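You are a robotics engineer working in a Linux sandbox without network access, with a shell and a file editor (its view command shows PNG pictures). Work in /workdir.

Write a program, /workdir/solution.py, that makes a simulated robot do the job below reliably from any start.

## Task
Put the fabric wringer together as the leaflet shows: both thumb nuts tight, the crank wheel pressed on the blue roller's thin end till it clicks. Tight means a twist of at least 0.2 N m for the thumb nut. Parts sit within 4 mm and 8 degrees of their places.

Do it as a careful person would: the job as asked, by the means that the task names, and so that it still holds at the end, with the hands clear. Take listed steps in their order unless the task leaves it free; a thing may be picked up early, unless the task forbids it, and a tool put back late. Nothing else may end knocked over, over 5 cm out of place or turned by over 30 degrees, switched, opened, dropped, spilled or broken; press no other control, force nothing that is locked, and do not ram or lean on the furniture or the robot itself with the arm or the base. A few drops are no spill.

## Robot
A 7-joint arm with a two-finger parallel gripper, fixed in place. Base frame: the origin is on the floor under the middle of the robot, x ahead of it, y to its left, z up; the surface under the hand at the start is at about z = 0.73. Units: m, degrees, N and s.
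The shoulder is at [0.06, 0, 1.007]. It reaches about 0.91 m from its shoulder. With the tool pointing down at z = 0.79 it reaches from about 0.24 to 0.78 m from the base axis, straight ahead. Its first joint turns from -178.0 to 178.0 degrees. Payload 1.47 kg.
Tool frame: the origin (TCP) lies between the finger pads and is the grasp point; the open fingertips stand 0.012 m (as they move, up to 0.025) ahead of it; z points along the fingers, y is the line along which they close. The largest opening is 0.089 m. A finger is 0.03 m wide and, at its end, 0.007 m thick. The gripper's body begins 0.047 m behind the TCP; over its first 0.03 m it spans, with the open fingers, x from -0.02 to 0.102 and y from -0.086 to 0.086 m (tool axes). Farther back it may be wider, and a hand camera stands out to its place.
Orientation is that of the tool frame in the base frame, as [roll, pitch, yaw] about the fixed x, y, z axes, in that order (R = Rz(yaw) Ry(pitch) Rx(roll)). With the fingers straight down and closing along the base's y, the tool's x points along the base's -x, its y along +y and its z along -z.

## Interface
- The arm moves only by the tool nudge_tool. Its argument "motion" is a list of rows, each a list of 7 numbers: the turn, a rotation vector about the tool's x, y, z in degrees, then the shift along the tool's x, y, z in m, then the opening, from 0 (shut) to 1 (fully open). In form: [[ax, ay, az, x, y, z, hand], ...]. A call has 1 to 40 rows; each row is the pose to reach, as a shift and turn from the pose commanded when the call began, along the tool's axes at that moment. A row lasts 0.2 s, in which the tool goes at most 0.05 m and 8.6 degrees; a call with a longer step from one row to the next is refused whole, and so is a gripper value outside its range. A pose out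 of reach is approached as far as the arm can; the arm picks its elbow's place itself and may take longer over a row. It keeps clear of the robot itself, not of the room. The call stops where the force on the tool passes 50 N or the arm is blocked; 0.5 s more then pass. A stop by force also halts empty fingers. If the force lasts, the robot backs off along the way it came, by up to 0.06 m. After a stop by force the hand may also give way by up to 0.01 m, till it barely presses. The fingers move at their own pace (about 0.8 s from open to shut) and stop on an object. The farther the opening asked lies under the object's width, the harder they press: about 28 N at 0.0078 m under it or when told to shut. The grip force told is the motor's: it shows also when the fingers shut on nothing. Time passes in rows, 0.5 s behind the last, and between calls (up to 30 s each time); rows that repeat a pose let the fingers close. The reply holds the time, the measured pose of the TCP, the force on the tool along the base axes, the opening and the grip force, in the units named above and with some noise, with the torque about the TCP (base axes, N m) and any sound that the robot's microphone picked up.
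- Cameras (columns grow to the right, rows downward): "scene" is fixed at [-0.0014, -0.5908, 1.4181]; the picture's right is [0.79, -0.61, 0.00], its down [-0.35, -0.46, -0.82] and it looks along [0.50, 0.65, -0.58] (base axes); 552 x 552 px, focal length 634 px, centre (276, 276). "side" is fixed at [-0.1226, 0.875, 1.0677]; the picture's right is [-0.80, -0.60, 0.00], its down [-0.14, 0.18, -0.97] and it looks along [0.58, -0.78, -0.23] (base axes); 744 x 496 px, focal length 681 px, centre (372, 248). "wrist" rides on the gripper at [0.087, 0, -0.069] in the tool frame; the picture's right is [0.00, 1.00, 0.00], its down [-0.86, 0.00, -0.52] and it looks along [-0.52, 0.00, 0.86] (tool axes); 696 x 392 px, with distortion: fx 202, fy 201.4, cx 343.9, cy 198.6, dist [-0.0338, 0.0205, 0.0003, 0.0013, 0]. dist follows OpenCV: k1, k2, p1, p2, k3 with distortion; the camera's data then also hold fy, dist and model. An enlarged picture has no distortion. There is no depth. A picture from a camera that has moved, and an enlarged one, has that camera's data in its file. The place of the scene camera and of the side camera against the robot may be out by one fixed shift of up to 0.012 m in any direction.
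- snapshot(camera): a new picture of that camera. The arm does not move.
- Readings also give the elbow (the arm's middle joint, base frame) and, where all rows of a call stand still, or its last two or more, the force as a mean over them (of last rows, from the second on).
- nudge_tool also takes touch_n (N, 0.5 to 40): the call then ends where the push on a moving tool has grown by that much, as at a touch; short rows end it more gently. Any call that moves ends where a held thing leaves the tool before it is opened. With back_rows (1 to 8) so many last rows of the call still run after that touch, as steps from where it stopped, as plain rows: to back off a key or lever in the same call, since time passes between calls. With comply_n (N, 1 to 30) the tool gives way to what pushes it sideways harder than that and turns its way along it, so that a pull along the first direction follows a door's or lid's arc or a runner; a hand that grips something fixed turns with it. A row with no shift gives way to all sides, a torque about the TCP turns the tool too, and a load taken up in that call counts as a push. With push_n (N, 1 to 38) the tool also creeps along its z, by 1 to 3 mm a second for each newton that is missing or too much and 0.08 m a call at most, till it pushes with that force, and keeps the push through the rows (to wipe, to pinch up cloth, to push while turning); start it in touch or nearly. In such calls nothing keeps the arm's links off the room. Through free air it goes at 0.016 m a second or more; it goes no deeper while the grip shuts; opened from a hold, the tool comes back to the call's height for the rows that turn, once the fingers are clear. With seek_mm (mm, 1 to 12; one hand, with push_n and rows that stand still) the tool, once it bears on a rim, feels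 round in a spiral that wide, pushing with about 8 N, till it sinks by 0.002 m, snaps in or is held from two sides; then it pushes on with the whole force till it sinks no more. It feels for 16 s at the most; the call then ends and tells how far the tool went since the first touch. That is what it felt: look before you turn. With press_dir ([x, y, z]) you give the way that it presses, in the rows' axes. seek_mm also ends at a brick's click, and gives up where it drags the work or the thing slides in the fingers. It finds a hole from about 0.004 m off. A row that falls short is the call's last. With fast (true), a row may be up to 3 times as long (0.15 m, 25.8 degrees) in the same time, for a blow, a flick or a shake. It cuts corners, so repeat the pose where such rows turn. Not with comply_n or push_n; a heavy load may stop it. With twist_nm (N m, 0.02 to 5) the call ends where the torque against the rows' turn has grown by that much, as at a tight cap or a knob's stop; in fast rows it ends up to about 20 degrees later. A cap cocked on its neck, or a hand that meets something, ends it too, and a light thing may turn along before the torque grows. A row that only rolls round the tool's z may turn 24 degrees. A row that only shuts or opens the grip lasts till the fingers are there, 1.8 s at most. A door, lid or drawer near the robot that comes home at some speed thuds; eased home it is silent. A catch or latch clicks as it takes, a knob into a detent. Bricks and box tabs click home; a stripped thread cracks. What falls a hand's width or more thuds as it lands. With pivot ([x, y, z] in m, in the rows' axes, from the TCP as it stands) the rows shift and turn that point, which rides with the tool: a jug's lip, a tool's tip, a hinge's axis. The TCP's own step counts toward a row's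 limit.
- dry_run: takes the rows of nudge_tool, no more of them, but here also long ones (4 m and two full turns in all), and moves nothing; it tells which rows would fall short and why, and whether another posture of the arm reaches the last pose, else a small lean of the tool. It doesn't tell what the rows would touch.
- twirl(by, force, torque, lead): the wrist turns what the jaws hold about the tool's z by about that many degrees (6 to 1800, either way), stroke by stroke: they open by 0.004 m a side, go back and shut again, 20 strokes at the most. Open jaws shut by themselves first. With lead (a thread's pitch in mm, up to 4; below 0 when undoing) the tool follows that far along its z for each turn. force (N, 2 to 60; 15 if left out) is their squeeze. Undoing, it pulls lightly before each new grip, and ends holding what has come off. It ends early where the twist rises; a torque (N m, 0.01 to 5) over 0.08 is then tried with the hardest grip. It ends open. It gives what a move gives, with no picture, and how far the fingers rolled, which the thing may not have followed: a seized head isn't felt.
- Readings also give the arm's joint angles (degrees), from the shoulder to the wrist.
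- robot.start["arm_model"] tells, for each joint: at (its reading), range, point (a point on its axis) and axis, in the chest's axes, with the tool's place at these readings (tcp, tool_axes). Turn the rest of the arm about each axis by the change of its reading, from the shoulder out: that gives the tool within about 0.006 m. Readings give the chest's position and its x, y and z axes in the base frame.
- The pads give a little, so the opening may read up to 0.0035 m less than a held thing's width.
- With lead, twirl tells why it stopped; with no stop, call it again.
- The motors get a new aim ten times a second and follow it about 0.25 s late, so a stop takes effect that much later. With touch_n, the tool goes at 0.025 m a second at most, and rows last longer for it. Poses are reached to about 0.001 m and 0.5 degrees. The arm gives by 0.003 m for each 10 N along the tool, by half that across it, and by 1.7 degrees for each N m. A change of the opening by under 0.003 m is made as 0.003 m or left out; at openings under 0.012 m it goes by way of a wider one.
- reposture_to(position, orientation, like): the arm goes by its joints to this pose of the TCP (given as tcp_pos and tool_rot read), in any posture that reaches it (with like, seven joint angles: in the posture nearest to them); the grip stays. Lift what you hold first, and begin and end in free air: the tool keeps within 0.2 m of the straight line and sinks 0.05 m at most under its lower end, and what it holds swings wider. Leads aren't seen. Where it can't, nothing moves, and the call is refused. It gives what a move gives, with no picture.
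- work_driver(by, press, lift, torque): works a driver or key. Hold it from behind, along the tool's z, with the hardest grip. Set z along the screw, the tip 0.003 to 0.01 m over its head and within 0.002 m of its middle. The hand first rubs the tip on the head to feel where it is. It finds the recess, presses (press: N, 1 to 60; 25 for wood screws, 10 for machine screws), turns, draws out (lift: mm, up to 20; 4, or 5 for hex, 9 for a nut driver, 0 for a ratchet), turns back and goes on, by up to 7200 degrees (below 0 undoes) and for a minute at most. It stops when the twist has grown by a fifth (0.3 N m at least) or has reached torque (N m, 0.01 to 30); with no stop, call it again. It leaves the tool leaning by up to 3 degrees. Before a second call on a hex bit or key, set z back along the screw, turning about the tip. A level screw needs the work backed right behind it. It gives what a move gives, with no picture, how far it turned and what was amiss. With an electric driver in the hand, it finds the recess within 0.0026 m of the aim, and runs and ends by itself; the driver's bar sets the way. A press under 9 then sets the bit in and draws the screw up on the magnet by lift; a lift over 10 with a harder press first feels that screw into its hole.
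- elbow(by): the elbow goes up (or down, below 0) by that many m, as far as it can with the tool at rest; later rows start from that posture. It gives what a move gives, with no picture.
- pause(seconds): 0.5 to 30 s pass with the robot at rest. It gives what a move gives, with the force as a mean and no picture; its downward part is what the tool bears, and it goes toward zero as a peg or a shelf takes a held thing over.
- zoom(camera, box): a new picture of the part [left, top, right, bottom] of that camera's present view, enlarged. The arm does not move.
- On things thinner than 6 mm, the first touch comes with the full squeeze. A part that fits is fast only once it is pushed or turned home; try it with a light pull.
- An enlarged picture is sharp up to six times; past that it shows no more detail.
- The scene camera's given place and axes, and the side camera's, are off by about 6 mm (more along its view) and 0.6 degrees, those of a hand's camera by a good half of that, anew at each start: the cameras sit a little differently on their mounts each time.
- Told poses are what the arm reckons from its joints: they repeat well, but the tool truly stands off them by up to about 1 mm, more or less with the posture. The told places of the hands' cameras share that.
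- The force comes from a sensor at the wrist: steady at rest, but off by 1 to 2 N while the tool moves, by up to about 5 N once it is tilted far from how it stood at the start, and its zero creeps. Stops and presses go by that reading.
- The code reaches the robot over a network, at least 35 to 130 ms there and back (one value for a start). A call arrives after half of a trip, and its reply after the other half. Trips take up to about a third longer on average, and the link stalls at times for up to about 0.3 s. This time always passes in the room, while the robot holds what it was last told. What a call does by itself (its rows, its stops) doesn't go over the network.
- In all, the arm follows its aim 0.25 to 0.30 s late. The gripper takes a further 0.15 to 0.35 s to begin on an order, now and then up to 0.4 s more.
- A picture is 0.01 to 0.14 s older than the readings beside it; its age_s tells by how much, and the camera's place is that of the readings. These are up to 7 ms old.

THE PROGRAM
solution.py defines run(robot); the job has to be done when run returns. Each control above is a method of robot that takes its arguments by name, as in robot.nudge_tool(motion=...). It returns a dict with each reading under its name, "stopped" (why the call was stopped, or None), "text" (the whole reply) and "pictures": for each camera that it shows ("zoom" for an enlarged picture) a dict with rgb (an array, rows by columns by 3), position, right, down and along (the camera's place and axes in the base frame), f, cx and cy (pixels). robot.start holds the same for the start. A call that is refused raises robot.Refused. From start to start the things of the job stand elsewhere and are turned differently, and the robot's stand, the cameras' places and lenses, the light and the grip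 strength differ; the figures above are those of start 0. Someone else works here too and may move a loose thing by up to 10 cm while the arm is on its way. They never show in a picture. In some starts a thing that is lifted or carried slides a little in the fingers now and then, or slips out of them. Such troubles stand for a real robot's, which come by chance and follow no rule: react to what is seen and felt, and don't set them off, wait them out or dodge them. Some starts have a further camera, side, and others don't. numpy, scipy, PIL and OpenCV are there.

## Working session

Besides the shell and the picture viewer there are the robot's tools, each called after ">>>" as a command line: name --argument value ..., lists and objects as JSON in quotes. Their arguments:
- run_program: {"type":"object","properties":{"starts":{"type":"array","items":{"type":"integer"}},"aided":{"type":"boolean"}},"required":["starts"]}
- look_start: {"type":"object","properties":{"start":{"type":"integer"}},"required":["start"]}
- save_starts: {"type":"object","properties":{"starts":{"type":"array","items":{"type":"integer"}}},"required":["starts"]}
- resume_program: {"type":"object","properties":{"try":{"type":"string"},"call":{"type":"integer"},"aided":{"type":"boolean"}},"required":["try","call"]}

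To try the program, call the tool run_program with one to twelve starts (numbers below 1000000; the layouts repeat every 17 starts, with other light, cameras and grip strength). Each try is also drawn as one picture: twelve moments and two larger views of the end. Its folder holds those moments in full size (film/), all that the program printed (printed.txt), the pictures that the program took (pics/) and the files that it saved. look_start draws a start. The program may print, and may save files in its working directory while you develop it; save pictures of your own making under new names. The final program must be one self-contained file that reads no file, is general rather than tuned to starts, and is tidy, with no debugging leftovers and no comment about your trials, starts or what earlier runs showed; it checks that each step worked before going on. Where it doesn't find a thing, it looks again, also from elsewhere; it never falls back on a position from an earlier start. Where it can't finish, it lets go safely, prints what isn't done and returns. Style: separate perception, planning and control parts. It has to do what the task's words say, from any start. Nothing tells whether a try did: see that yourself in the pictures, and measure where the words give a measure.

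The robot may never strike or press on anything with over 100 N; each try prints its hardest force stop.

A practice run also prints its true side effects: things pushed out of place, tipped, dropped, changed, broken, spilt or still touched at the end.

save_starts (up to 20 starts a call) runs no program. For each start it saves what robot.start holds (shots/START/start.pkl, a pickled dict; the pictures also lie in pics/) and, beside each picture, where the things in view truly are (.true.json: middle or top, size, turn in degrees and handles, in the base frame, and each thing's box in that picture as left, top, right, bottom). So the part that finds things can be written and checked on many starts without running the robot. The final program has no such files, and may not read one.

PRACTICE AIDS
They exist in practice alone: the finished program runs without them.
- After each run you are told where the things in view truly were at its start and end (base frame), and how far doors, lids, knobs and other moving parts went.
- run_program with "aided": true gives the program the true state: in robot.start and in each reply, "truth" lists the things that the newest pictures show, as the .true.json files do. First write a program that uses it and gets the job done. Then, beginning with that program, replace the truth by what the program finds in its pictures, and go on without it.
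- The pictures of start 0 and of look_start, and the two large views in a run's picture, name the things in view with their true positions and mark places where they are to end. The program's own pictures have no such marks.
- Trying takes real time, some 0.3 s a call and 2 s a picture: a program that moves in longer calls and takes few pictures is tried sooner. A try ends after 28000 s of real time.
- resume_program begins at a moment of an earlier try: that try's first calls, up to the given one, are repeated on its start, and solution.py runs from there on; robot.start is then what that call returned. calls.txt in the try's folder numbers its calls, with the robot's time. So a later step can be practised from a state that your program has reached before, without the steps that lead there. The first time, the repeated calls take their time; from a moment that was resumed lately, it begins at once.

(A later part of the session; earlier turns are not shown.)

```bash
cd /workdir && ls -la . src dev && wc -l src/* && cat src/00_head* src/10_geom* src/20_parts*
```

```text
.:
total 136
drwxr-xr-x  8 agent agent   4096 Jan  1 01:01 .
drwxr-xr-x 22 root  root    4096 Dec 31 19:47 ..
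drwxr-xr-x  4 agent agent   4096 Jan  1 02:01 dev
drwxr-xr-x  2 agent agent   4096 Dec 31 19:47 pics
drwxr-xr-x 31 agent agent   4096 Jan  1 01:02 runs
drwxr-xr-x 19 agent agent   4096 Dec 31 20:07 shots
-rw-r--r--  1 agent agent 102521 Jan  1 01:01 solution.py
drwxr-xr-x  2 agent agent   4096 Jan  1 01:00 src
drwxr-xr-x  3 agent agent   4096 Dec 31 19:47 start0

dev:
total 25840
drwxr-xr-x 4 agent agent    4096 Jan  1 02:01 .
drwxr-xr-x 8 agent agent    4096 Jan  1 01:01 ..
-rw-r--r-- 1 agent agent     175 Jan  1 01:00 build.sh
-rw-r--r-- 1 agent agent    3751 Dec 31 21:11 c1.py
-rw-r--r-- 1 agent agent    1053 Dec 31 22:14 cal1.py
-rw-r--r-- 1 agent agent    2888 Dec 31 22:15 col1.py
drwxr-xr-x 2 agent agent    4096 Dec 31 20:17 d2
drwxr-xr-x 2 agent agent    4096 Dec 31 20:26 d3
-rw-r--r-- 1 agent agent     447 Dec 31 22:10 data.py
-rw-r--r-- 1 agent agent    5118 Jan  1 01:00 debug.py
-rw-r--r-- 1 agent agent    2970 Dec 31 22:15 dims.py
-rw-r--r-- 1 agent agent     254 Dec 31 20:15 dump.py
-rw-r--r-- 1 agent agent     826 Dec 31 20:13 e1.py
-rw-r--r-- 1 agent agent    2886 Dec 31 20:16 e2.py
-rw-r--r-- 1 agent agent    2732 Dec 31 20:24 e3.py
-rw-r--r-- 1 agent agent    1729 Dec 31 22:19 f1.py
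-rw-r--r-- 1 agent agent     516 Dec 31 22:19 f2.py
-rw-r--r-- 1 agent agent    1190 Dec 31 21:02 k1.py
-rw-r--r-- 1 agent agent    1087 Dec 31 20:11 lay.py
-rw-r--r-- 1 agent agent     982 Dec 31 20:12 lay2.py
-rw-r--r-- 1 agent agent     719 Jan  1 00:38 lay3.py
-rw-r--r-- 1 agent agent    1555 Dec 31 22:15 lib.py
-rw-r--r-- 1 agent agent 1662671 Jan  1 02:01 m.png
-rw-r--r-- 1 agent agent 7089982 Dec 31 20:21 m0.png
-rw-r--r-- 1 agent agent  372074 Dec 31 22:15 m2.png
-rw-r--r-- 1 agent agent 3341366 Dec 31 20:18 m3.png
-rw-r--r-- 1 agent agent 3221427 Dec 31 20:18 m4.png
-rw-r--r-- 1 agent agent    2022 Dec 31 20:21 m_frame.py
-rw-r--r-- 1 agent agent    2137 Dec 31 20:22 m_frame2.py
-rw-r--r-- 1 agent agent    2605 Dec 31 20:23 m_frame3.py
-rw-r--r-- 1 agent agent    3658 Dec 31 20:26 m_parts.py
-rw-r--r-- 1 agent agent    5059 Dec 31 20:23 meas.py
-rw-r--r-- 1 agent agent     442 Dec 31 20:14 mont.py
-rw-r--r-- 1 agent agent    2876 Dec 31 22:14 mounts.pkl
-rw-r--r-- 1 agent agent    1804 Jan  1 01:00 p1.py
-rw-r--r-- 1 agent agent   43744 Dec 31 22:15 poses.pkl
-rw-r--r-- 1 agent agent    1181 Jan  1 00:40 q1.py
-rw-r--r-- 1 agent agent     644 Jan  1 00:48 q2.py
-rw-r--r-- 1 agent agent     469 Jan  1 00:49 q3.py
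-rw-r--r-- 1 agent agent     515 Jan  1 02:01 q4.py
-rw-r--r-- 1 agent agent    1128 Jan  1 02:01 q5.py
-rw-r--r-- 1 agent agent    1247 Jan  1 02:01 rv.py
-rw-r--r-- 1 agent agent 4122267 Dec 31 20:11 scenes.png
-rw-r--r-- 1 agent agent    1942 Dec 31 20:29 t1.py
-rw-r--r-- 1 agent agent    2564 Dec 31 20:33 t2.py
-rw-r--r-- 1 agent agent    1105 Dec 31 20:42 t3.py
-rw-r--r-- 1 agent agent    3553 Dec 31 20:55 t4.py
-rw-r--r-- 1 agent agent    1613 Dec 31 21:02 t5.py
-rw-r--r-- 1 agent agent    1268 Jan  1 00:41 t6.py
-rw-r--r-- 1 agent agent    4586 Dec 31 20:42 tlib.py
-rw-r--r-- 1 agent agent 6393126 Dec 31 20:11 wrists.png
-rw-r--r-- 1 agent agent    1284 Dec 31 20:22 x_frame.pkl
-rw-r--r-- 1 agent agent    1284 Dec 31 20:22 x_frame2.pkl
-rw-r--r-- 1 agent agent    1902 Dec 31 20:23 x_frame3.pkl
-rw-r--r-- 1 agent agent    2804 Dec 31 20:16 xlib.py

src:
total 128
drwxr-xr-x 2 agent agent  4096 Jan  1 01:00 .
drwxr-xr-x 8 agent agent  4096 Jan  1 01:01 ..
-rw-r--r-- 1 agent agent   514 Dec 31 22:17 00_head.py
-rw-r--r-- 1 agent agent 10230 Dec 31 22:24 10_geom.py
-rw-r--r-- 1 agent agent  6488 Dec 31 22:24 20_parts.py
-rw-r--r-- 1 agent agent 11952 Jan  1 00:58 30_view.py
-rw-r--r-- 1 agent agent  8742 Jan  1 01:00 32_find.py
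-rw-r--r-- 1 agent agent  4623 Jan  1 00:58 34_measure.py
-rw-r--r-- 1 agent agent  4933 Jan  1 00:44 40_kin.py
-rw-r--r-- 1 agent agent 19130 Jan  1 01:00 42_plan.py
-rw-r--r-- 1 agent agent  5399 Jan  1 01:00 50_arm.py
-rw-r--r-- 1 agent agent  3982 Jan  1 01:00 52_move.py
-rw-r--r-- 1 agent agent 10263 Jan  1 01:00 60_scout.py
-rw-r--r-- 1 agent agent 11147 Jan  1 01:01 70_job.py
   19 src/00_head.py
  226 src/10_geom.py
  122 src/20_parts.py
  235 src/30_view.py
  180 src/32_find.py
   97 src/34_measure.py
   85 src/40_kin.py
  378 src/42_plan.py
  118 src/50_arm.py
   91 src/52_move.py
  199 src/60_scout.py
  242 src/70_job.py
 1992 total
"""Assembles the fabric wringer in the order of its leaflet.

Sections: geometry (poses, solids, the parts' drawings), perception (cameras, finding and
fitting parts), planning (arm model, clearance, choice of grips), control (moves and guarded
moves) and the job itself.  Lengths are in metres unless a table says millimetres.
"""
import functools
import itertools
import math

import cv2
import numpy as np
from scipy import ndimage
from scipy.spatial.transform import Rotation

MM = 0.001
X, Y, Z = np.eye(3)


# ======================================================================================
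# Geometry
# ======================================================================================

def turn(axis, degrees):
    """Rotation matrix about an axis."""
    x, y, z = unit(axis)
    cross = np.array([[0, -z, y], [z, 0, -x], [-y, x, 0]])
    angle = math.radians(degrees)
    return np.eye(3) + math.sin(angle) * cross + (1 - math.cos(angle)) * cross @ cross


def unit(v):
    v = np.asarray(v, float)
    return v / max(np.linalg.norm(v), 1e-12)


def pose(position=(0, 0, 0), rotation=None):
    """4 x 4 pose from a position and a rotation matrix."""
    result = np.eye(4)
    result[:3, 3] = position
    if rotation is not None:
        result[:3, :3] = rotation
    return result


def squared(matrix):
    """The rotation matrix nearest to a rounded one."""
    u, _, v = np.linalg.svd(matrix)
    return u @ v


def spin(axis, degrees):
    """Pose that only turns."""
    return pose(rotation=turn(axis, degrees))


def inverse(p):
    return pose(-p[:3, :3].T @ p[:3, 3], p[:3, :3].T)


def apply(p, points):
    return np.asarray(points, float) @ p[:3, :3].T + p[:3, 3]


def shifted(p, offset):
    """The pose moved by an offset along the base axes."""
    return pose(p[:3, 3] + offset, p[:3, :3])


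def twist(values):
    """Small pose from a shift (m) and a rotation vector (radians)."""
    angle = np.linalg.norm(values[3:])
    return pose(values[:3], turn(values[3:], math.degrees(angle)) if angle > 0 else None)


def rotation_vector(rotation):
    return Rotation.from_matrix(rotation).as_rotvec(degrees=True)


def angle_between(a, b):
    return math.degrees(math.acos(np.clip(unit(a) @ unit(b), -1, 1)))


def heading(v):
    return math.degrees(math.atan2(v[1], v[0]))


def wrap(degrees):
    return (degrees + 180) % 360 - 180


def gap_between(a, b):
    """Distance (m) and angle (degrees) between two poses."""
    return (np.linalg.norm(a[:3, 3] - b[:3, 3]),
            np.linalg.norm(rotation_vector(a[:3, :3].T @ b[:3, :3])))


def aligning(a, b):
    """The least rotation that takes direction a to direction b."""
    axis = np.cross(a, b)
    if np.linalg.norm(axis) < 1e-9:
        axis = np.cross(a, X if abs(unit(a)[0]) < 0.9 else Y)
    return turn(axis, angle_between(a, b))


def between(waypoints, stride, swing):
    """Poses along straight pieces through the waypoints, at most a stride and a swing apart."""
    poses = [waypoints[0]]
    for a, b in zip(waypoints, waypoints[1:]):
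        distance, angle = gap_between(a, b)
        count = max(1, math.ceil(max(distance / stride, angle / swing) - 1e-6))
        axis = rotation_vector(a[:3, :3].T @ b[:3, :3])
        poses += [pose(a[:3, 3] + (b[:3, 3] - a[:3, 3]) * s, a[:3, :3] @ turn(axis, angle * s))
                  for s in np.arange(1, count + 1) / count]
    return poses


def downward(yaw):
    """Tool rotation with the fingers straight down and the hand camera toward that heading."""
    return turn(Z, yaw) @ turn(X, 180)


class Solid:
    """A body made of boxes and of cylinders along its z, with flat marks drawn on it.

    All in millimetres: a box is (x0, x1, y0, y1, z0, z1), a cylinder (x, y, radius, z0, z1),
    a line two points, a ring (x, y, radius, z).  Plain boxes and cylinders take up room but
    have no edges worth looking for.
    """

    def __init__(self, boxes=(), cylinders=(), lines=(), rings=(), plain_boxes=(),
                 plain_cylinders=()):
        corners = np.array([*boxes, *plain_boxes], float).reshape(-1, 3, 2) * MM
        self.low, self.high = corners.min(axis=2), corners.max(axis=2)
        self.cylinders = np.array([*cylinders, *plain_cylinders], float).reshape(-1, 5) * MM
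        self.cylinders[:, 3:].sort(axis=1)
        self.edged_boxes, self.edged_cylinders = len(boxes), len(cylinders)
        self.lines = np.array(lines, float).reshape(-1, 2, 3) * MM
        self.rings = np.array(rings, float).reshape(-1, 4) * MM
        c = self.cylinders
        lows = np.vstack([self.low, np.c_[c[:, :2] - c[:, 2:3], c[:, 3]]])
        highs = np.vstack([self.high, np.c_[c[:, :2] + c[:, 2:3], c[:, 4]]])
        self.bounds = np.array([lows.min(axis=0), highs.max(axis=0)])
        self.middle = self.bounds.mean(axis=0)
        self.radius = np.linalg.norm(self.bounds[1] - self.middle)
        self.corners = np.array(list(itertools.product(*self.bounds.T)))
        circle = np.array([turn(Z, a)[0] for a in range(0, 360, 20)])
        self.hulls = [np.array(list(itertools.product(*box))) for box in corners]
        self.hulls += [np.vstack([circle * r + (x, y, z) for z in ends]) for x, y, r, *ends in c]

    def cast(self, eye, rays):
        """Depth along each ray to the first face that it hits, and a code for that face."""
        depth = np.full(len(rays), np.inf)
        face = np.full(len(rays), -1)
        rays = np.where(np.abs(rays) < 1e-12, 1e-12, rays)
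        for low, high in zip(self.low, self.high):
            a, b = (low - eye) / rays, (high - eye) / rays
            near = np.minimum(a, b)
            enter = near.max(axis=1)
            hit = (enter < np.maximum(a, b).min(axis=1)) & (enter > 0) & (enter < depth)
            depth[hit], face[hit] = enter[hit], near[hit].argmax(axis=1)
        flat = (rays[:, :2] ** 2).sum(axis=1)
        for x, y, radius, z0, z1 in self.cylinders:
            offset = eye[:2] - (x, y)
            half = rays[:, :2] @ offset / flat
            square = half ** 2 - (offset @ offset - radius ** 2) / flat
            root = np.sqrt(np.maximum(square, 0))
            a, b = (z0 - eye[2]) / rays[:, 2], (z1 - eye[2]) / rays[:, 2]
            side, cap = -half - root, np.minimum(a, b)
            enter = np.maximum(side, cap)
            hit = ((square > 0) & (enter < np.minimum(root - half, np.maximum(a, b)))
                   & (enter > 0) & (enter < depth))
            depth[hit], face[hit] = enter[hit], np.where(side > cap, 3, 2)[hit]
        return depth, face

    def distance(self, points):
        """Signed distance of each point from the body."""
        best = np.full(len(points), np.inf)
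        for low, high in zip(self.low, self.high):
            out = np.maximum(low - points, points - high)
            best = np.minimum(best, np.linalg.norm(np.maximum(out, 0), axis=1)
                              + np.minimum(out.max(axis=1), 0))
        for x, y, radius, z0, z1 in self.cylinders:
            a = np.hypot(points[:, 0] - x, points[:, 1] - y) - radius
            b = np.maximum(z0 - points[:, 2], points[:, 2] - z1)
            best = np.minimum(best, np.hypot(np.maximum(a, 0), np.maximum(b, 0))
                              + np.minimum(np.maximum(a, b), 0))
        return best

    def edges(self, eye, step):
        """Points and tangents of the edges seen from the eye, and which are on the outline."""
        segments, circles = [(a, b, True) for a, b in self.lines], [(*r, True) for r in self.rings]
        for low, high in zip(self.low[:self.edged_boxes], self.high):
            for axis, (a, b) in itertools.product(range(3), itertools.product((0, 1), repeat=2)):
                start = np.where(np.roll([0, a, b], axis), high, low)
                segments.append((start, np.where(np.arange(3) == axis, high, start), False))
        for x, y, radius, z0, z1 in self.cylinders[:self.edged_cylinders]:
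            circles += [(x, y, radius, z0, False), (x, y, radius, z1, False)]
            away = math.hypot(eye[0] - x, eye[1] - y)
            for sign in (-1, 1) if away > radius else ():
                a = math.atan2(eye[1] - y, eye[0] - x) + sign * math.acos(radius / away)
                at = (x + radius * math.cos(a), y + radius * math.sin(a))
                segments.append((np.array([*at, z0]), np.array([*at, z1]), False))
        points, tangents, marks = [], [], []
        for a, b, mark in segments:
            count = max(1, round(np.linalg.norm(b - a) / step))
            points.append(a + np.outer((np.arange(count) + 0.5) / count, b - a))
            tangents.append(np.tile(unit(b - a), (count, 1)))
            marks.append(np.full(count, mark))
        for x, y, radius, z, mark in circles:
            count = max(12, round(2 * math.pi * radius / step))
            a = np.arange(count) * 2 * math.pi / count
            points.append(np.c_[x + radius * np.cos(a), y + radius * np.sin(a), np.full(count, z)])
            tangents.append(np.c_[-np.sin(a), np.cos(a), np.zeros(count)])
            marks.append(np.full(count, mark))
        points, tangents, marks = np.vstack(points), np.vstack(tangents), np.concatenate(marks)

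        # An edge shows where the rays just to either side of it end on different faces.
        rays = points - eye
        length = np.linalg.norm(rays, axis=1)
        side = np.cross(rays, tangents)
        side *= 0.004 * MM / (np.linalg.norm(side, axis=1, keepdims=True) + 1e-12)
        (left, left_face), (right, right_face) = (
            self.cast(eye, (rays + s) / length[:, None]) for s in (side, -side))
        differ = (left_face != right_face) | (np.abs(np.minimum(left, 9) - np.minimum(right, 9)) > MM)
        seen = (np.minimum(left, right) > length - 0.8 * MM) & (marks | differ)
        return points[seen], tangents[seen], (np.isinf(left) | np.isinf(right))[seen]

    def skin(self, step):
        """Points spread over the surface."""
        def steps(a, b):
            return np.linspace(a, b, max(2, math.ceil((b - a) / step) + 1))

        points = []
        for low, high in zip(self.low, self.high):
            grid = np.stack(np.meshgrid(*map(steps, low, high)), axis=-1).reshape(-1, 3)
            points.append(grid[(np.isclose(grid, low) | np.isclose(grid, high)).any(axis=1)])
        for x, y, radius, z0, z1 in self.cylinders:
            loops = [(radius, z) for z in steps(z0, z1)]
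            loops += [(r, z) for r in steps(0, radius)[:-1] for z in (z0, z1)]
            for r, z in loops:
                a = steps(0, 2 * math.pi * r)[1:] / max(r, 1e-9)
                points.append(np.c_[x + r * np.cos(a), y + r * np.sin(a), np.full(len(a), z)])
        points = np.vstack(points)
        return points[self.distance(points) > -0.2 * MM]


# ======================================================================================
# The parts and the hand, drawn in millimetres
# ======================================================================================

ENDS = (1, -1)
UPRIGHT, LYING, HALF_TURN, END_FOR_END = np.eye(4), spin(Y, 90), spin(Z, 180), spin(X, 180)
FULL_OPENING = 0.0888
BASE_PLATE = (-121, 121, -58, 58, 0, 14)
ARROWS = [pair for e in ENDS for pair in itertools.combinations(
    [(39.7, e * 36.5, 14.3), (39.7, e * 55.4, 14.3), (90, e * 46, 14.3)], 2)]
THIN_END = (0, 0, 5, 118.5, 137.5)


def frame_solid():
    """Origin under the base's middle, x along the rollers toward the red arrows."""
    boxes = []
    for e, s in itertools.product(ENDS, ENDS):
        cheek = (e * 98.2, e * 111.5)
        boxes += [(*cheek, s * 8.3, s * 26.6, 14, 134), (*cheek, s * 26.6, s * 56.8, 14, 64.5),
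                  (*cheek, s * 26.6, s * 38.4, 64.5, 75.6), (*cheek, s * 52.4, s * 56.8, 64.5, 75.5),
                  (e * 30.3, e * 81.2, s * 29.3, s * 32.1, 14, 18.6)]
    for e in ENDS:
        boxes += [(e * 94.1, e * 115.6, -15.8, 15.8, 14, 27.3),
                  (e * 81.2, e * 84, -32.1, 32.1, 14, 18.6)]
    studs = [(e * 105, e * 17.5, 3, 134, 158.8) for e in ENDS]
    return Solid(boxes, studs, ARROWS, plain_boxes=[BASE_PLATE])


def slider_solid(*peg):
    """A bearing or a pressure block: a core that runs in a cheek's slot, between two flanges."""
    flanges = [(e * 7.85, e * 10.35, -14.8, 14.8, 0, 18) for e in ENDS]
    return Solid([*flanges, (-7.85, 7.85, -7.1, 7.1, 0, 18)], peg)


def roller_solid(*thin_end):
    collars = [(0, 0, 11, e * 86.1, e * 90.6) for e in ENDS]
    return Solid(cylinders=[(0, 0, 18, -74.7, 74.7), (0, 0, 7, -118.5, 118.5), *collars, *thin_end])


def fingertip(opening):
    """How far the fingertips stand ahead of the TCP: the fingers swing on arcs."""
    return math.sqrt(0.055 ** 2 - (0.035465 - (FULL_OPENING - opening) / 2) ** 2) - 0.030


@functools.lru_cache
def hand_solid(opening):
    """The room that the gripper and its camera take up, in the tool frame."""
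    half, tip = opening / 2 / MM, fingertip(opening) / MM
    boxes = [(-25, 25, -50, 50, -70, -47), (-37.5, 37.5, -50, 50, -154, -70),
             (-55, -31, -17, 17, -121, -84), (72, 98, -22, 22, -103, -69),
             (98, 107, -22, 22, -97, -80), (35, 84, -22, 22, -128, -98)]
    for e in ENDS:
        boxes += [(-15, 15, e * half, e * (half + 7), tip - 39, tip),
                  (-11, 11, e * (half + 7), e * (half + 12), tip - 39, tip - 8),
                  (-18, 18, e * (half + 5), e * (half + 18), tip - 54, tip - 39),
                  (-18, 18, e * 30, e * max(half + 33, 55), -99, tip - 54)]
    return Solid(plain_boxes=boxes, plain_cylinders=[(0, 0, 37.5, -154, -200)])


@functools.lru_cache
def hand_skin(opening):
    return hand_solid(opening).skin(6 * MM)


class Kind:
    """A sort of part.

    across: its width between the fingers.  rests: the ways in which it may lie on a table, the
    usual one first.  likenesses: the turns after which it is as good as before.  patch: for a
    long part, the length, width and height of its coloured top.  mark: what tells its ends apart.
    cradle: what it is laid out on.  room: the space to keep clear of, if more than the solid.
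    """

    def __init__(self, name, solid, colour, across, rests, likenesses=(), patch=None, mark=None,
                 cradle=None, room=None):
        self.name, self.solid, self.colour, self.across = name, solid, colour, across * MM
        self.rests = [shifted(r, -Z * apply(r, np.vstack(solid.hulls))[:, 2].min()) for r in rests]
        self.round = not len(solid.low)
        self.reversible = bool(likenesses)
        self.likenesses = [like @ spin(Z, roll) for like in (UPRIGHT, *likenesses)
                           for roll in range(0, 360, 10 if self.round else 360)]
        self.patch = None if patch is None else np.array(patch) * MM
        self.mark, self.cradle, self.room = mark, cradle, room or solid
        self.skin = self.room.skin(6 * MM)


def cradle_solid(half_length, height):
    chocks = [(e * (half_length - 18), e * half_length, -22, 22, 0, height) for e in ENDS]
    return Solid(plain_boxes=[(-half_length, half_length, -26, 26, 0, 6), *chocks])


FRAME = Kind("frame", frame_solid(), "green", 14, [UPRIGHT], patch=(242, 116, 14),
             mark=Solid(lines=ARROWS, plain_boxes=[BASE_PLATE]))
PAN = Kind("drip pan", Solid([(-79.5, 79.5, -27.7, 27.7, 0, 16)]), "steel", 56, [UPRIGHT],
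           [HALF_TURN], patch=(159, 55, 16))
BAR = Kind("top bar", Solid([(-121, 121, -28, 28, 0, 12)],
                            rings=[(e * 105, e * 17.5, 3.8, 12) for e in ENDS]),
           "wood", 56, [UPRIGHT], [HALF_TURN], patch=(242, 56, 12))
BLUE_ROLLER = Kind("blue roller", roller_solid(THIN_END), "blue", 35.6, [LYING],
                   patch=(150, 36, 25), mark=Solid(cylinders=[THIN_END]),
                   cradle=cradle_solid(112, 34))
WHITE_ROLLER = Kind("white roller", roller_solid(), "white", 35.6, [LYING], [END_FOR_END],
                    patch=(150, 36, 25), cradle=cradle_solid(112, 34))
ROD = Kind("guide rod", Solid(cylinders=[(0, 0, 6, -115.5, 115.5),
                                         *[(0, 0, 8.7, e * 115.5, e * 121) for e in ENDS]]),
           "steel", 11.6, [LYING], [END_FOR_END], patch=(242, 12, 18), cradle=cradle_solid(86, 26))
BEARING = Kind("bearing", slider_solid(), "brass", 21, [UPRIGHT, LYING, spin(X, 90)], [HALF_TURN])
BLOCK = Kind("pressure block", slider_solid((0, 0, 3.85, 18, 26)), "black", 21,
             [UPRIGHT, LYING, spin(X, 90), spin(X, 145), spin(Y, 130)], [HALF_TURN])
SPRING = Kind("spring", Solid(cylinders=[(0, 0, 6.65, 0, 20)],
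                              rings=[(0, 0, 4.6, z) for z in (0, 20)]), "red", 13.6,
              [UPRIGHT, LYING], [shifted(END_FOR_END, 20 * MM * Z)])
NUT = Kind("thumb nut", Solid(cylinders=[(0, 0, 13.7, 4.8, 14.9), (0, 0, 7, 0, 4.8)],
                              rings=[(0, 0, 3.2, z) for z in (0, 14.9)]), "brass", 28,
           [spin(Y, tilt) for tilt in (0, 35, 60, 90, 180)])
WHEEL = Kind("crank wheel", Solid(cylinders=[(0, 0, 27.3, 19.5, 30.3), (0, 0, 13.5, 0, 19.5)]),
             "red", 55.6, [spin(Y, tilt) for tilt in (0, 55)],
             room=Solid(plain_cylinders=[(0, 0, 27.3, 19.5, 56), (0, 0, 13.5, 0, 19.5)]))
LONG_KINDS = [PAN, BAR, BLUE_ROLLER, WHITE_ROLLER, ROD]
SMALL_KINDS = [WHEEL, BEARING, NUT, BLOCK, SPRING]
```

```bash
cd /workdir && cat src/30_view* src/32_find* src/34_measure*
```

```text
# ======================================================================================
# Perception
# ======================================================================================

class Camera:
    """A pinhole camera; eye is its pose, with x to the picture's right and y down."""

    def __init__(self, eye, focal, centre, size):
        self.eye, self.focal = eye, focal
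        self.centre, self.size = np.array(centre, float), np.array(size, int)

    def pixels(self, in_camera):
        return self.centre + self.focal * in_camera[..., :2] / np.maximum(in_camera[..., 2:], MM)

    def project(self, points):
        return self.pixels(apply(inverse(self.eye), points))

    def level(self, height):
        """Homography from the level plane at that height to the array of pixels."""
        lens = np.diag([self.focal, self.focal, 1.0])
        lens[:2, 2] = self.centre - 0.5
        return lens @ (inverse(self.eye) @ pose(height * Z))[:3, [0, 1, 3]]

    def ground(self, column, row, height):
        """The point at that height which shows at a pixel."""
        x, y, w = np.linalg.solve(self.level(height), [column, row, 1])
        return np.array([x / w, y / w, height])

    def scale(self, point):
        """Pixels per metre at a point."""
        return self.focal / max(apply(inverse(self.eye), point)[2], 0.02)

    def shows(self, pixels, border=4):
        return ((pixels > border) & (pixels < self.size - border)).all(axis=-1)

    def window(self, point, radius, size):
        """A camera in the same place that shows only the surroundings of a point."""
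        ray = point - self.eye[:3, 3]
        eye = pose(self.eye[:3, 3], aligning(self.eye[:3, 2], ray) @ self.eye[:3, :3])
        return Camera(eye, size / 2 / radius * np.linalg.norm(ray), [size / 2] * 2, [size] * 2)

    def redraw(self, image, camera, height):
        """What another camera would see of this one's image, were all in it at that height."""
        homography = camera.level(height) @ np.linalg.inv(self.level(height))
        return cv2.warpPerspective(image, homography, tuple(camera.size))

    def silhouette(self, *bodies):
        """Mask of the pixels that these (solid, pose) pairs cover."""
        mask = np.zeros(self.size[::-1], np.uint8)
        for solid, where in bodies:
            to_camera = inverse(self.eye) @ where
            for hull in solid.hulls:
                points = apply(to_camera, hull)
                if points[:, 2].min() > 0.01:
                    corners = ((self.pixels(points) - 0.5) * 8).astype(np.int32)
                    cv2.fillConvexPoly(mask, cv2.convexHull(corners), 1, shift=3)
        return mask


def ramp(values, low, high):
    return np.clip((values - low) / (high - low), 0, 1)


class View(Camera):
    """A picture without distortion.

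    mount corrects the place that is told for its camera.  balance is the table's colour in an
    earlier picture, which stands in when this one shows too little of the table.
    """

    def __init__(self, picture, mount=np.eye(4), balance=None):
        self.rgb = np.asarray(picture["rgb"])
        axes = squared(np.array([picture["right"], picture["down"], picture["along"]]).T)
        self.told = pose(picture["position"], axes)
        super().__init__(self.told @ inverse(mount), picture["f"], (picture["cx"], picture["cy"]),
                         self.rgb.shape[1::-1])
        self.tones = cv2.GaussianBlur(np.log(self.rgb.astype(np.float32) + 25), (0, 0), 0.9)
        self.smooth = cv2.GaussianBlur(self.rgb, (0, 0), 0.8)
        red, green, blue = np.log(self.smooth.astype(np.float32) + 8).transpose(2, 0, 1)
        self.hues = warm, cold, _ = np.array([red - green, blue - green, green])
        beige = (np.abs(warm - 0.15) < 0.2) & (np.abs(cold + 0.4) < 0.28) & (green > 4.2)
        if balance is None or beige.mean() > 0.35:
            balance = np.median(self.hues[:, beige | (not beige.any())], axis=1)
        self.balance = balance

    def colours(self):
        """How much each pixel looks like each material, judged against the table's own colour."""
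        warm, cold, light = self.hues - self.balance[:, None, None]
        around = cv2.resize(ndimage.median_filter(light[::12, ::12], 9), tuple(self.size))
        glint = ramp(light - np.maximum(around, 0), 0.15, 0.3) * (self.smooth[..., 0] > 245)
        plain = ramp(np.abs(warm), 0.25, 0.17)
        grey = plain * ramp(cold, 0.04, 0.11) * ramp(cold, 0.42, 0.34)
        return {
            "green": ramp(warm, -0.13, -0.25) * ramp(cold, 0.35, 0.25),
            "red": ramp(warm, 0.3, 0.5),
            "blue": ramp(cold, 0.25, 0.38) * ramp(light, -0.2, -0.4),
            "brass": np.maximum(ramp(cold, -0.28, -0.48) * ramp(warm, 0.6, 0.45), glint),
            "black": plain * ramp(light - np.maximum(around, -0.3), -0.45, -0.75)
                     * ramp(cold, -0.3, -0.1),
            "steel": grey * ramp(light, -1.3, -1.0),
            "white": grey * ramp(light, -0.35, -0.05),
            "wood": ramp(warm - cold, 0.05, 0.15) * ramp(cold, -0.5, -0.4) * ramp(warm, 0.4, 0.3)
                    * ramp(light, -0.6, -0.35),
            "table": ramp(np.hypot(warm, cold), 0.25, 0.15) * ramp(light, -0.8, -0.55),
        }

    def find_edges(self, pixels, normals, reach):
        """Offset along each normal of the likeliest edge within reach, and its contrast."""
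        offsets = np.arange(-reach - 1.5, reach + 1.6, 0.5)
        tangents = normals[:, ::-1] * (1, -1)
        line = pixels[:, None] + offsets[:, None] * normals[:, None] - 0.5
        profile = np.mean([cv2.remap(self.tones, (line + k * tangents[:, None]).astype(np.float32),
                                     None, cv2.INTER_LINEAR, borderMode=cv2.BORDER_REPLICATE)
                           for k in (-1.5, 0, 1.5)], axis=0)
        slope = np.linalg.norm(profile[:, 4:] - profile[:, :-4], axis=2)
        before, here, after = slope[:, :-2], slope[:, 1:-1], slope[:, 2:]
        offsets = offsets[3:-3]
        merit = np.where((here >= after) & (here > before),
                         np.sqrt(here) * np.exp(-(offsets / reach) ** 2), 0)
        best = np.arange(len(pixels)), merit.argmax(axis=1)
        bend = np.minimum(before[best] - 2 * here[best] + after[best], -1e-9)
        return (offsets[best[1]] + np.clip(0.25 * (before[best] - after[best]) / bend, -0.5, 0.5),
                np.where(merit[best] > 0, here[best], 0))


class Unknown:
    """A pose to be measured: a guess, and how far off it may be (mm and degrees, own axes)."""

    def __init__(self, guess, spread):
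        self.guess = guess
        self.spread = np.array(spread, float) * np.repeat([MM, math.radians(1)], 3)
        self.deviation = np.zeros(6)

    @property
    def pose(self):
        return self.guess @ twist(self.deviation * self.spread)


class Sighting:
    """A solid in a view.  The chain of poses, known or not, leads from the camera to the solid."""

    def __init__(self, view, solid, *chain, screens=(), blind=None):
        self.view, self.solid, self.chain, self.screens = view, solid, chain, screens
        self.blind = blind
        self.sample()

    @classmethod
    def of(cls, view, solid, *chain, **options):
        """A sighting whose chain starts at the base frame."""
        return cls(view, solid, inverse(view.eye), *chain, **options)

    def links(self):
        poses = [link.pose if isinstance(link, Unknown) else link for link in self.chain]
        return list(itertools.accumulate(poses, np.matmul))

    def sample(self):
        """Picks the edge points that are in the picture and not behind one of the screens."""
        to_camera = self.links()[-1]
        self.scale = self.view.focal / max(apply(to_camera, self.solid.middle)[2], 0.05)
        step = max(3 / self.scale, self.solid.radius / 60)
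        points, tangents, outline = self.solid.edges(inverse(to_camera)[:3, 3], step)
        in_camera = apply(to_camera, points)
        pixels = self.view.pixels(in_camera)
        rays = in_camera / np.linalg.norm(in_camera, axis=1, keepdims=True)
        keep = (self.view.shows(pixels) & (in_camera[:, 2] > 0.02)
                & (np.abs((tangents @ to_camera[:3, :3].T * rays).sum(axis=1)) < 0.97))
        for solid, where in self.screens:
            local = inverse(where) @ self.view.eye
            depth = solid.cast(local[:3, 3], rays[keep] @ local[:3, :3].T)[0]
            keep[keep] = depth > np.linalg.norm(in_camera[keep], axis=1) - 1.0 * MM
        if self.blind is not None:
            keep[keep] = self.blind[tuple(pixels[keep, ::-1].astype(int).T)] == 0
        self.share = keep.sum() / max(len(keep), 1)
        self.points, self.tangents, self.outline = points[keep], tangents[keep], outline[keep]

    def trace(self):
        """Camera-frame points, pixels and picture normals of the edge points."""
        to_camera = self.links()[-1]
        points = apply(to_camera, self.points)
        pixels = self.view.pixels(points)
        along = self.view.pixels(apply(to_camera, self.points + 0.1 * MM * self.tangents)) - pixels
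        along /= np.linalg.norm(along, axis=1, keepdims=True) + 1e-12
        return points, pixels, along[:, ::-1] * (-1, 1)

    def equations(self, unknowns, reach):
        """How the unknowns move each edge point, how far it has to go, and its weight."""
        points, pixels, normals = self.trace()
        reach = min(max(2.0, reach * self.scale), 45)
        offsets, contrast = self.view.find_edges(pixels, normals, reach)
        slant = (normals * points[:, :2]).sum(axis=1) / points[:, 2]
        pull = self.view.focal * np.c_[normals, -slant] / points[:, 2:]
        rows = np.zeros((len(points), len(unknowns), 6))
        for link, to_camera in zip(self.chain, self.links()):
            if isinstance(link, Unknown):
                local, lever = pull @ to_camera[:3, :3], apply(inverse(to_camera), points)
                rows[:, unknowns.index(link)] = np.c_[local, np.cross(lever, local)] * link.spread
        return (rows.reshape(len(points), -1) / reach, offsets / reach,
                np.clip(contrast / 0.15, 0, 1) ** 2)

    def support(self):
        """The share of its edges that the picture shows, among those of the worst direction."""
        if len(self.points) < 12:
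            return 0.0
        _, pixels, normals = self.trace()
        slack = max(1.2, 0.6 * MM * self.scale)
        offsets, contrast = self.view.find_edges(pixels, normals, 2 * slack)
        found = np.clip(contrast / 0.1, 0, 1) * (np.abs(offsets) < slack)
        directions = np.linalg.eigh(normals.T @ normals)[1]
        weights = (normals @ directions).T ** 4 * (1 + self.outline)
        return float((weights @ found / (weights.sum(axis=1) + 1)).min())


def fit(sightings, reach):
    """Moves the unknown poses till the solids' edges lie on the pictures' edges."""
    unknowns = list({id(link): link for s in sightings for link in s.chain
                     if isinstance(link, Unknown)}.values())
    for stage, span in enumerate(np.geomspace(reach, min(reach, 0.6 * MM), 6)):
        if stage == 3:
            for sighting in sightings:
                sighting.sample()
        blocks = [s.equations(unknowns, span) for s in sightings if len(s.points) > 3]
        if not blocks:
            return
        rows, offsets, trust = (np.concatenate(part) for part in zip(*blocks))
        deviations = np.concatenate([u.deviation for u in unknowns])
        change = np.zeros(len(deviations))
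        for _ in range(6):
            weights = 2 * trust / (1 + ((offsets - rows @ change) / 0.35) ** 2) ** 2
            change = np.linalg.solve(rows.T @ (rows * weights[:, None]) + np.eye(len(change)),
                                     rows.T @ (weights * offsets) - deviations)
        for unknown, step in zip(unknowns, change.reshape(-1, 6)):
            unknown.deviation = unknown.deviation + step


class Item:
    """A part that has been seen somewhere, and how sure that is."""

    def __init__(self, kind, where, merit=1.0):
        self.kind, self.pose, self.merit = kind, where, merit
        self.share = 1.0

    @property
    def body(self):
        return self.kind.solid, self.pose

    @property
    def middle(self):
        return apply(self.pose, self.kind.solid.middle)

    def surroundings(self, margin):
        """The corners of a box around it."""
        solid = self.kind.solid
        return apply(self.pose, solid.corners + margin * np.sign(solid.corners - solid.middle))

    def nearest_likeness(self, other):
        """Of the poses that look just like its own, the one turned least from another pose."""
        same = max((self.pose @ like for like in self.kind.likenesses),
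                   key=lambda p: np.trace(p[:3, :3].T @ other[:3, :3]))
        if self.kind.round:
            return pose(same[:3, 3], aligning(other[:3, 2], same[:3, 2]) @ other[:3, :3])
        return same

    def clashes(self, other):
        """Whether the two can't both be there."""
        return min(a.kind.solid.distance(apply(inverse(a.pose), [b.middle]))[0]
                   for a, b in ((self, other), (other, self))) < 7 * MM


def refine(item, views, spread, reach, screens=None):
    """The item fitted to the views; spread is along the base axes, x turned to its length."""
    length = item.pose[:3, 2 if item.kind.round else 0]
    anchor = pose(item.middle, turn(Z, heading(length)))
    unknown, held = Unknown(anchor, spread), inverse(anchor) @ item.pose
    sightings = [Sighting.of(view, item.kind.solid, unknown, held, screens=hiding)
                 for view, hiding in zip(views, screens or [()] * len(views))]
    fit(sightings, reach)
    item = Item(item.kind, unknown.pose @ held, min(s.support() for s in sightings))
    item.share = max(s.share for s in sightings)
    return item


def peaks(image, floor, gap, most):
    """Column and row of the highest spots of an image."""
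    tops = np.argwhere((image > floor) & (image == ndimage.maximum_filter(image, 2 * gap + 1)))
    found = []
    for top in sorted(tops, key=lambda at: -image[tuple(at)]):
        if all(np.abs(top[::-1] - other).max() > gap for other in found):
            found.append(top[::-1])
    return found[:most]


def overhead(centre, yaw, span, grain):
    """A camera far above a point, whose pixels are squares of that grain on the table."""
    size = round(span / grain)
    return Camera(pose(centre + 10 * Z, downward(yaw)), 10 / grain, [size / 2] * 2, [size] * 2)


def stamp(mask, rim):
    """Weights that give the mean of an image within a mask less the mean just around it."""
    around = cv2.dilate(mask, np.ones((2 * rim + 3,) * 2)) - cv2.dilate(mask, np.ones((3, 3)))
    return (mask / max(mask.sum(), 1) - around / max(around.sum(), 1)).astype(np.float32)


def long_guesses(view, kind, colour, centre, span):
    """Poses at which a patch of the part's colour, length and width shows around a centre."""
    grain = 2.5 * MM
    length, width, height = kind.patch
    centre = centre + height * Z
    colour = cv2.GaussianBlur(colour, (0, 0), max(0.3, 0.4 * grain * view.scale(centre)))
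    inner = 2 * np.round(kind.patch[:2] / grain / 2).astype(int) + 1
    found = []
    for yaw in range(0, 180, 3):
        camera = overhead(centre, yaw, span, grain)
        top = view.redraw(colour, camera, centre[2])
        within, outer = (cv2.boxFilter(top, -1, tuple(s), normalize=False)
                         for s in (inner, inner + 8))
        match = within / inner.prod() - (outer - within) / ((inner + 8).prod() - inner.prod())
        for _ in range(3):
            _, merit, _, (column, row) = cv2.minMaxLoc(match)
            found.append((merit, pose(camera.ground(column, row, centre[2]), turn(Z, yaw))))
            cv2.rectangle(match, (column - inner[0], row - inner[1] - 3),
                          (column + inner[0], row + inner[1] + 3), 0, -1)
    best = []
    for merit, where in sorted(found, key=lambda f: -f[0]):
        offsets = [np.abs(apply(inverse(other), where[:3, 3])) for other in best]
        if merit > 0.25 and all(x > 0.6 * length or y > width + 0.01 for x, y, _ in offsets):
            best.append(where)
    rest = pose(rotation=kind.rests[0][:3, :3]) if kind.round else pose(-height * Z)
    flips = [UPRIGHT] if kind.reversible else [UPRIGHT, HALF_TURN]
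    return [where @ flip @ rest for where in best[:4] for flip in flips]


def small_guesses(view, kind, colour, spot, height):
    """The resting poses near a spot whose silhouettes match the coloured pixels best."""
    size, margin = 72, 12
    camera = view.window(spot, 1.2 * kind.solid.radius + 12 * MM, size)
    blur = 0.4 * view.scale(spot) / camera.scale(spot)
    patch = view.redraw(cv2.GaussianBlur(colour, (0, 0), max(0.3, blur)), camera, spot[2])
    found = []
    for rest in kind.rests:
        level = abs(rest[2, 2]) > 0.99
        matches = []
        for yaw in range(0, 180 if level else 360, 400 if level and kind.round else 12):
            where = pose(height * Z, turn(Z, yaw)) @ rest
            middle = apply(where, kind.solid.middle)
            where = shifted(where, camera.ground(*camera.centre - 0.5, middle[2]) - middle)
            mask = camera.silhouette((kind.solid, where))[margin:-margin, margin:-margin]
            _, merit, _, at = cv2.minMaxLoc(cv2.matchTemplate(patch, stamp(mask, 2), cv2.TM_CCORR))
            moved = camera.ground(*(camera.centre - 0.5 + at - margin), middle[2])
            matches.append((merit, shifted(where, moved - apply(where, kind.solid.middle))))
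        found.append(max(matches, key=lambda m: m[0]))
    floor = max(0.3, 0.85 * max(merit for merit, _ in found))
    return [where for merit, where in found if merit > floor]


def colour_match(view, item, colour):
    """How much more of its colour the item's silhouette has than what lies just around it."""
    solid = item.kind.solid
    if item.kind.patch is not None and item.kind.round:
        solid = Solid(cylinders=solid.cylinders[:1] / MM)
    rim = max(2, round(2.5 * MM * view.scale(item.middle)))
    return float((stamp(view.silhouette((solid, item.pose)), rim) * colour).sum())


def find(view, kinds, centre, span, known=(), hints=()):
    """Parts of these kinds on the surface around a centre, likeliest first.

    known: bodies that are already accounted for and may hide things.  hints: items to try too.
    """
    taken = cv2.dilate(view.silhouette(*known), np.ones((3, 3)))
    found = []
    for kind in kinds:
        colour = view.colours[kind.colour] * (1 - taken)
        if kind.patch is not None:
            guesses = long_guesses(view, kind, colour, centre, span)
            spread, reach = (5, 5, 6 if kind is FRAME else 2, 0, 0, 3), 7 * MM
        else:
            guesses = [where for spot in colour_spots(view, kind, colour, centre, span)
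                       for where in small_guesses(view, kind, colour, spot, centre[2])]
            spread, reach = (3, 3, 3, 3, 3, 8), 2.5 * MM
        for where in guesses + [hint.pose for hint in hints if hint.kind is kind]:
            item = refine(Item(kind, where), [view], spread, reach, [known])
            item.merit = math.sqrt(item.merit * item.share * max(0, colour_match(view, item, colour)))
            if kind.mark:
                mark = Sighting.of(view, kind.mark, item.pose, screens=known)
                item.merit *= 0.7 + 0.3 * (mark.support() if mark.share > 0.5 else 0.5)
            elif kind.patch is None and where[2, 2] < 0.99:
                item.merit *= 0.93
            found.append(item)
    return sifted(found)


def colour_spots(view, kind, colour, centre, span):
    """Places on the table with a spot of the part's colour and about its size."""
    grain, height = 2 * MM, centre[2] + kind.solid.middle[2]
    camera = overhead(centre, 0, span, grain)
    radius = 0.5 * kind.solid.radius / grain
    blur = max(0.3, 0.4 * grain * view.scale(centre))
    top, table = (view.redraw(cv2.GaussianBlur(c, (0, 0), blur), camera, height)
                  for c in (colour, view.colours["table"]))
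    spots = cv2.GaussianBlur(top, (0, 0), 0.8 * radius) - cv2.GaussianBlur(top, (0, 0), 3 * radius)
    spots *= cv2.GaussianBlur(table, (0, 0), 3 * radius) > 0.15
    return [camera.ground(*at, height) for at in peaks(spots, 0.2, round(2 * radius), 8)]


def sifted(items, floor=0.4):
    """The likely items, best first, less those that clash with a better one."""
    kept = []
    for item in sorted(items, key=lambda i: -i.merit):
        if item.merit > floor and not any(item.clashes(other) for other in kept):
            kept.append(item)
    return kept


def settled(item, view, height, screens):
    """A small part fitted again as lying flat, and at the mat's height if it is about there."""
    down = item.pose[:3, :3].T @ -Z
    flat = down * (1, 1, 0) if item.kind.round and abs(down[2]) < 0.7 else np.round(down)
    if angle_between(down, flat) > 9 or np.abs(flat).sum() > 1.5:
        return item
    rotation = item.pose[:3, :3] @ aligning(flat, down)
    level = pose(item.middle - rotation @ item.kind.solid.middle, rotation)
    sunk = height - apply(level, item.kind.skin)[:, 2].min()
    on_mat = abs(sunk) < 4.5 * MM
    ray = item.middle - view.eye[:3, 3]
    guess = Item(item.kind, shifted(level, ray / ray[2] * sunk * on_mat))
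    found = refine(guess, [view], (2, 2, 0.2 if on_mat else 2, 0, 0, 5), 1.5 * MM, [screens])
    return Item(item.kind, found.pose, item.merit)


def coloured_share(view, item, screens):
    """How much of what ought to show of an item has its colour."""
    inner = cv2.erode(view.silhouette(item.body), np.ones((3, 3)))
    pixels = np.argwhere(inner)
    pixels = pixels[::1 + len(pixels) // 3000]
    rays = np.c_[(pixels[:, ::-1] + 0.5 - view.centre) / view.focal, np.ones(len(pixels))]
    depths = []
    for solid, where in [item.body, *screens]:
        local = inverse(where) @ view.eye
        depths.append(solid.cast(local[:3, 3], rays @ local[:3, :3].T)[0])
    shown = pixels[np.isfinite(depths[0]) & (np.argmin(depths, axis=0) == 0)]
    return float(view.colours[item.kind.colour][tuple(shown.T)].sum() / max(len(shown), 1))


def measure_load(view, load, tool, hand):
    """How a part lies in the fingers, as an item in the tool frame."""
    def fitted(start):
        grip = pose(0.015 * Z)
        unknown = Unknown(grip @ start, (3, 0.6, 2.5, 1, 5, 1))
        sighting = Sighting.of(view, load.kind.solid, tool, unknown, inverse(grip) @ load.pose,
                               screens=[hand])
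        fit([sighting], 3 * MM)
        return Item(load.kind, unknown.pose @ inverse(grip) @ load.pose, sighting.support())

    best = fitted(np.eye(4))
    if best.merit < 0.7:
        slides = itertools.product((0, -5 * MM, 5 * MM), (0, 5 * MM), (0, -5, 5, -12, 12, -22, 22))
        others = [fitted(pose((x, 0, z), turn(Y, tilt))) for x, z, tilt in slides]
        best = max(best, *others, key=lambda item: item.merit + 0.08 * (item is best))
    return best


class HandCamera:
    """Takes enlarged pictures with the wrist camera and learns where it truly sits on the hand."""

    def __init__(self, robot, tool):
        self.robot = robot
        self.lens = View(robot.start["pictures"]["wrist"])
        self.told = inverse(tool) @ self.lens.told
        self.mount, self.balance = np.eye(4), None

    def at(self, tool):
        """The whole camera as it stands at a pose of the tool."""
        return Camera(tool @ self.told @ inverse(self.mount), self.lens.focal, self.lens.centre,
                      self.lens.size)

    def look(self, tool, points):
        """An enlarged picture that holds the points, as far as the camera sees them."""
        size = self.lens.size
        pixels = np.clip(self.at(tool).project(points), 0, size)
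        low, high = pixels.min(axis=0), pixels.max(axis=0)
        half = size / 2 * np.clip(((high - low + 6) / size).max(), 1 / 6, 0.999)
        middle = np.clip((low + high) / 2, half + 0.1, size - half - 0.1)
        box = np.concatenate([middle - half, middle + half])
        picture = self.robot.zoom(camera="wrist", box=box.tolist())["pictures"]["zoom"]
        view = View(picture, self.mount, self.balance)
        self.balance = view.balance
        return view

    def calibrate(self, looks, frame):
        """Learns the mount from (view, hand) pairs that show the frame; returns its pose."""
        mount = Unknown(np.eye(4), (4, 4, 4, 0.5, 0.5, 0.5))
        place = Unknown(frame, (6, 6, 4, 0, 0, 2))
        sightings = []
        for view, hand in looks:
            slack = Unknown(frame, (0.3, 0.3, 0.3, 0.03, 0.03, 0.03))
            sightings.append(Sighting(view, FRAME.solid, mount, inverse(view.told), slack,
                                      inverse(frame), place, screens=[hand]))
        for reach in (9 * MM, 3 * MM):
            fit(sightings, reach)
        if min(sighting.support() for sighting in sightings) < 0.6:
            return None
        self.mount = mount.pose
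        return place.pose

    def lower(self, distance):
        """Corrects the mount by a distance along the fingers."""
        eye = shifted(self.told @ inverse(self.mount), distance * Z)
        self.mount = inverse(eye) @ self.told
```

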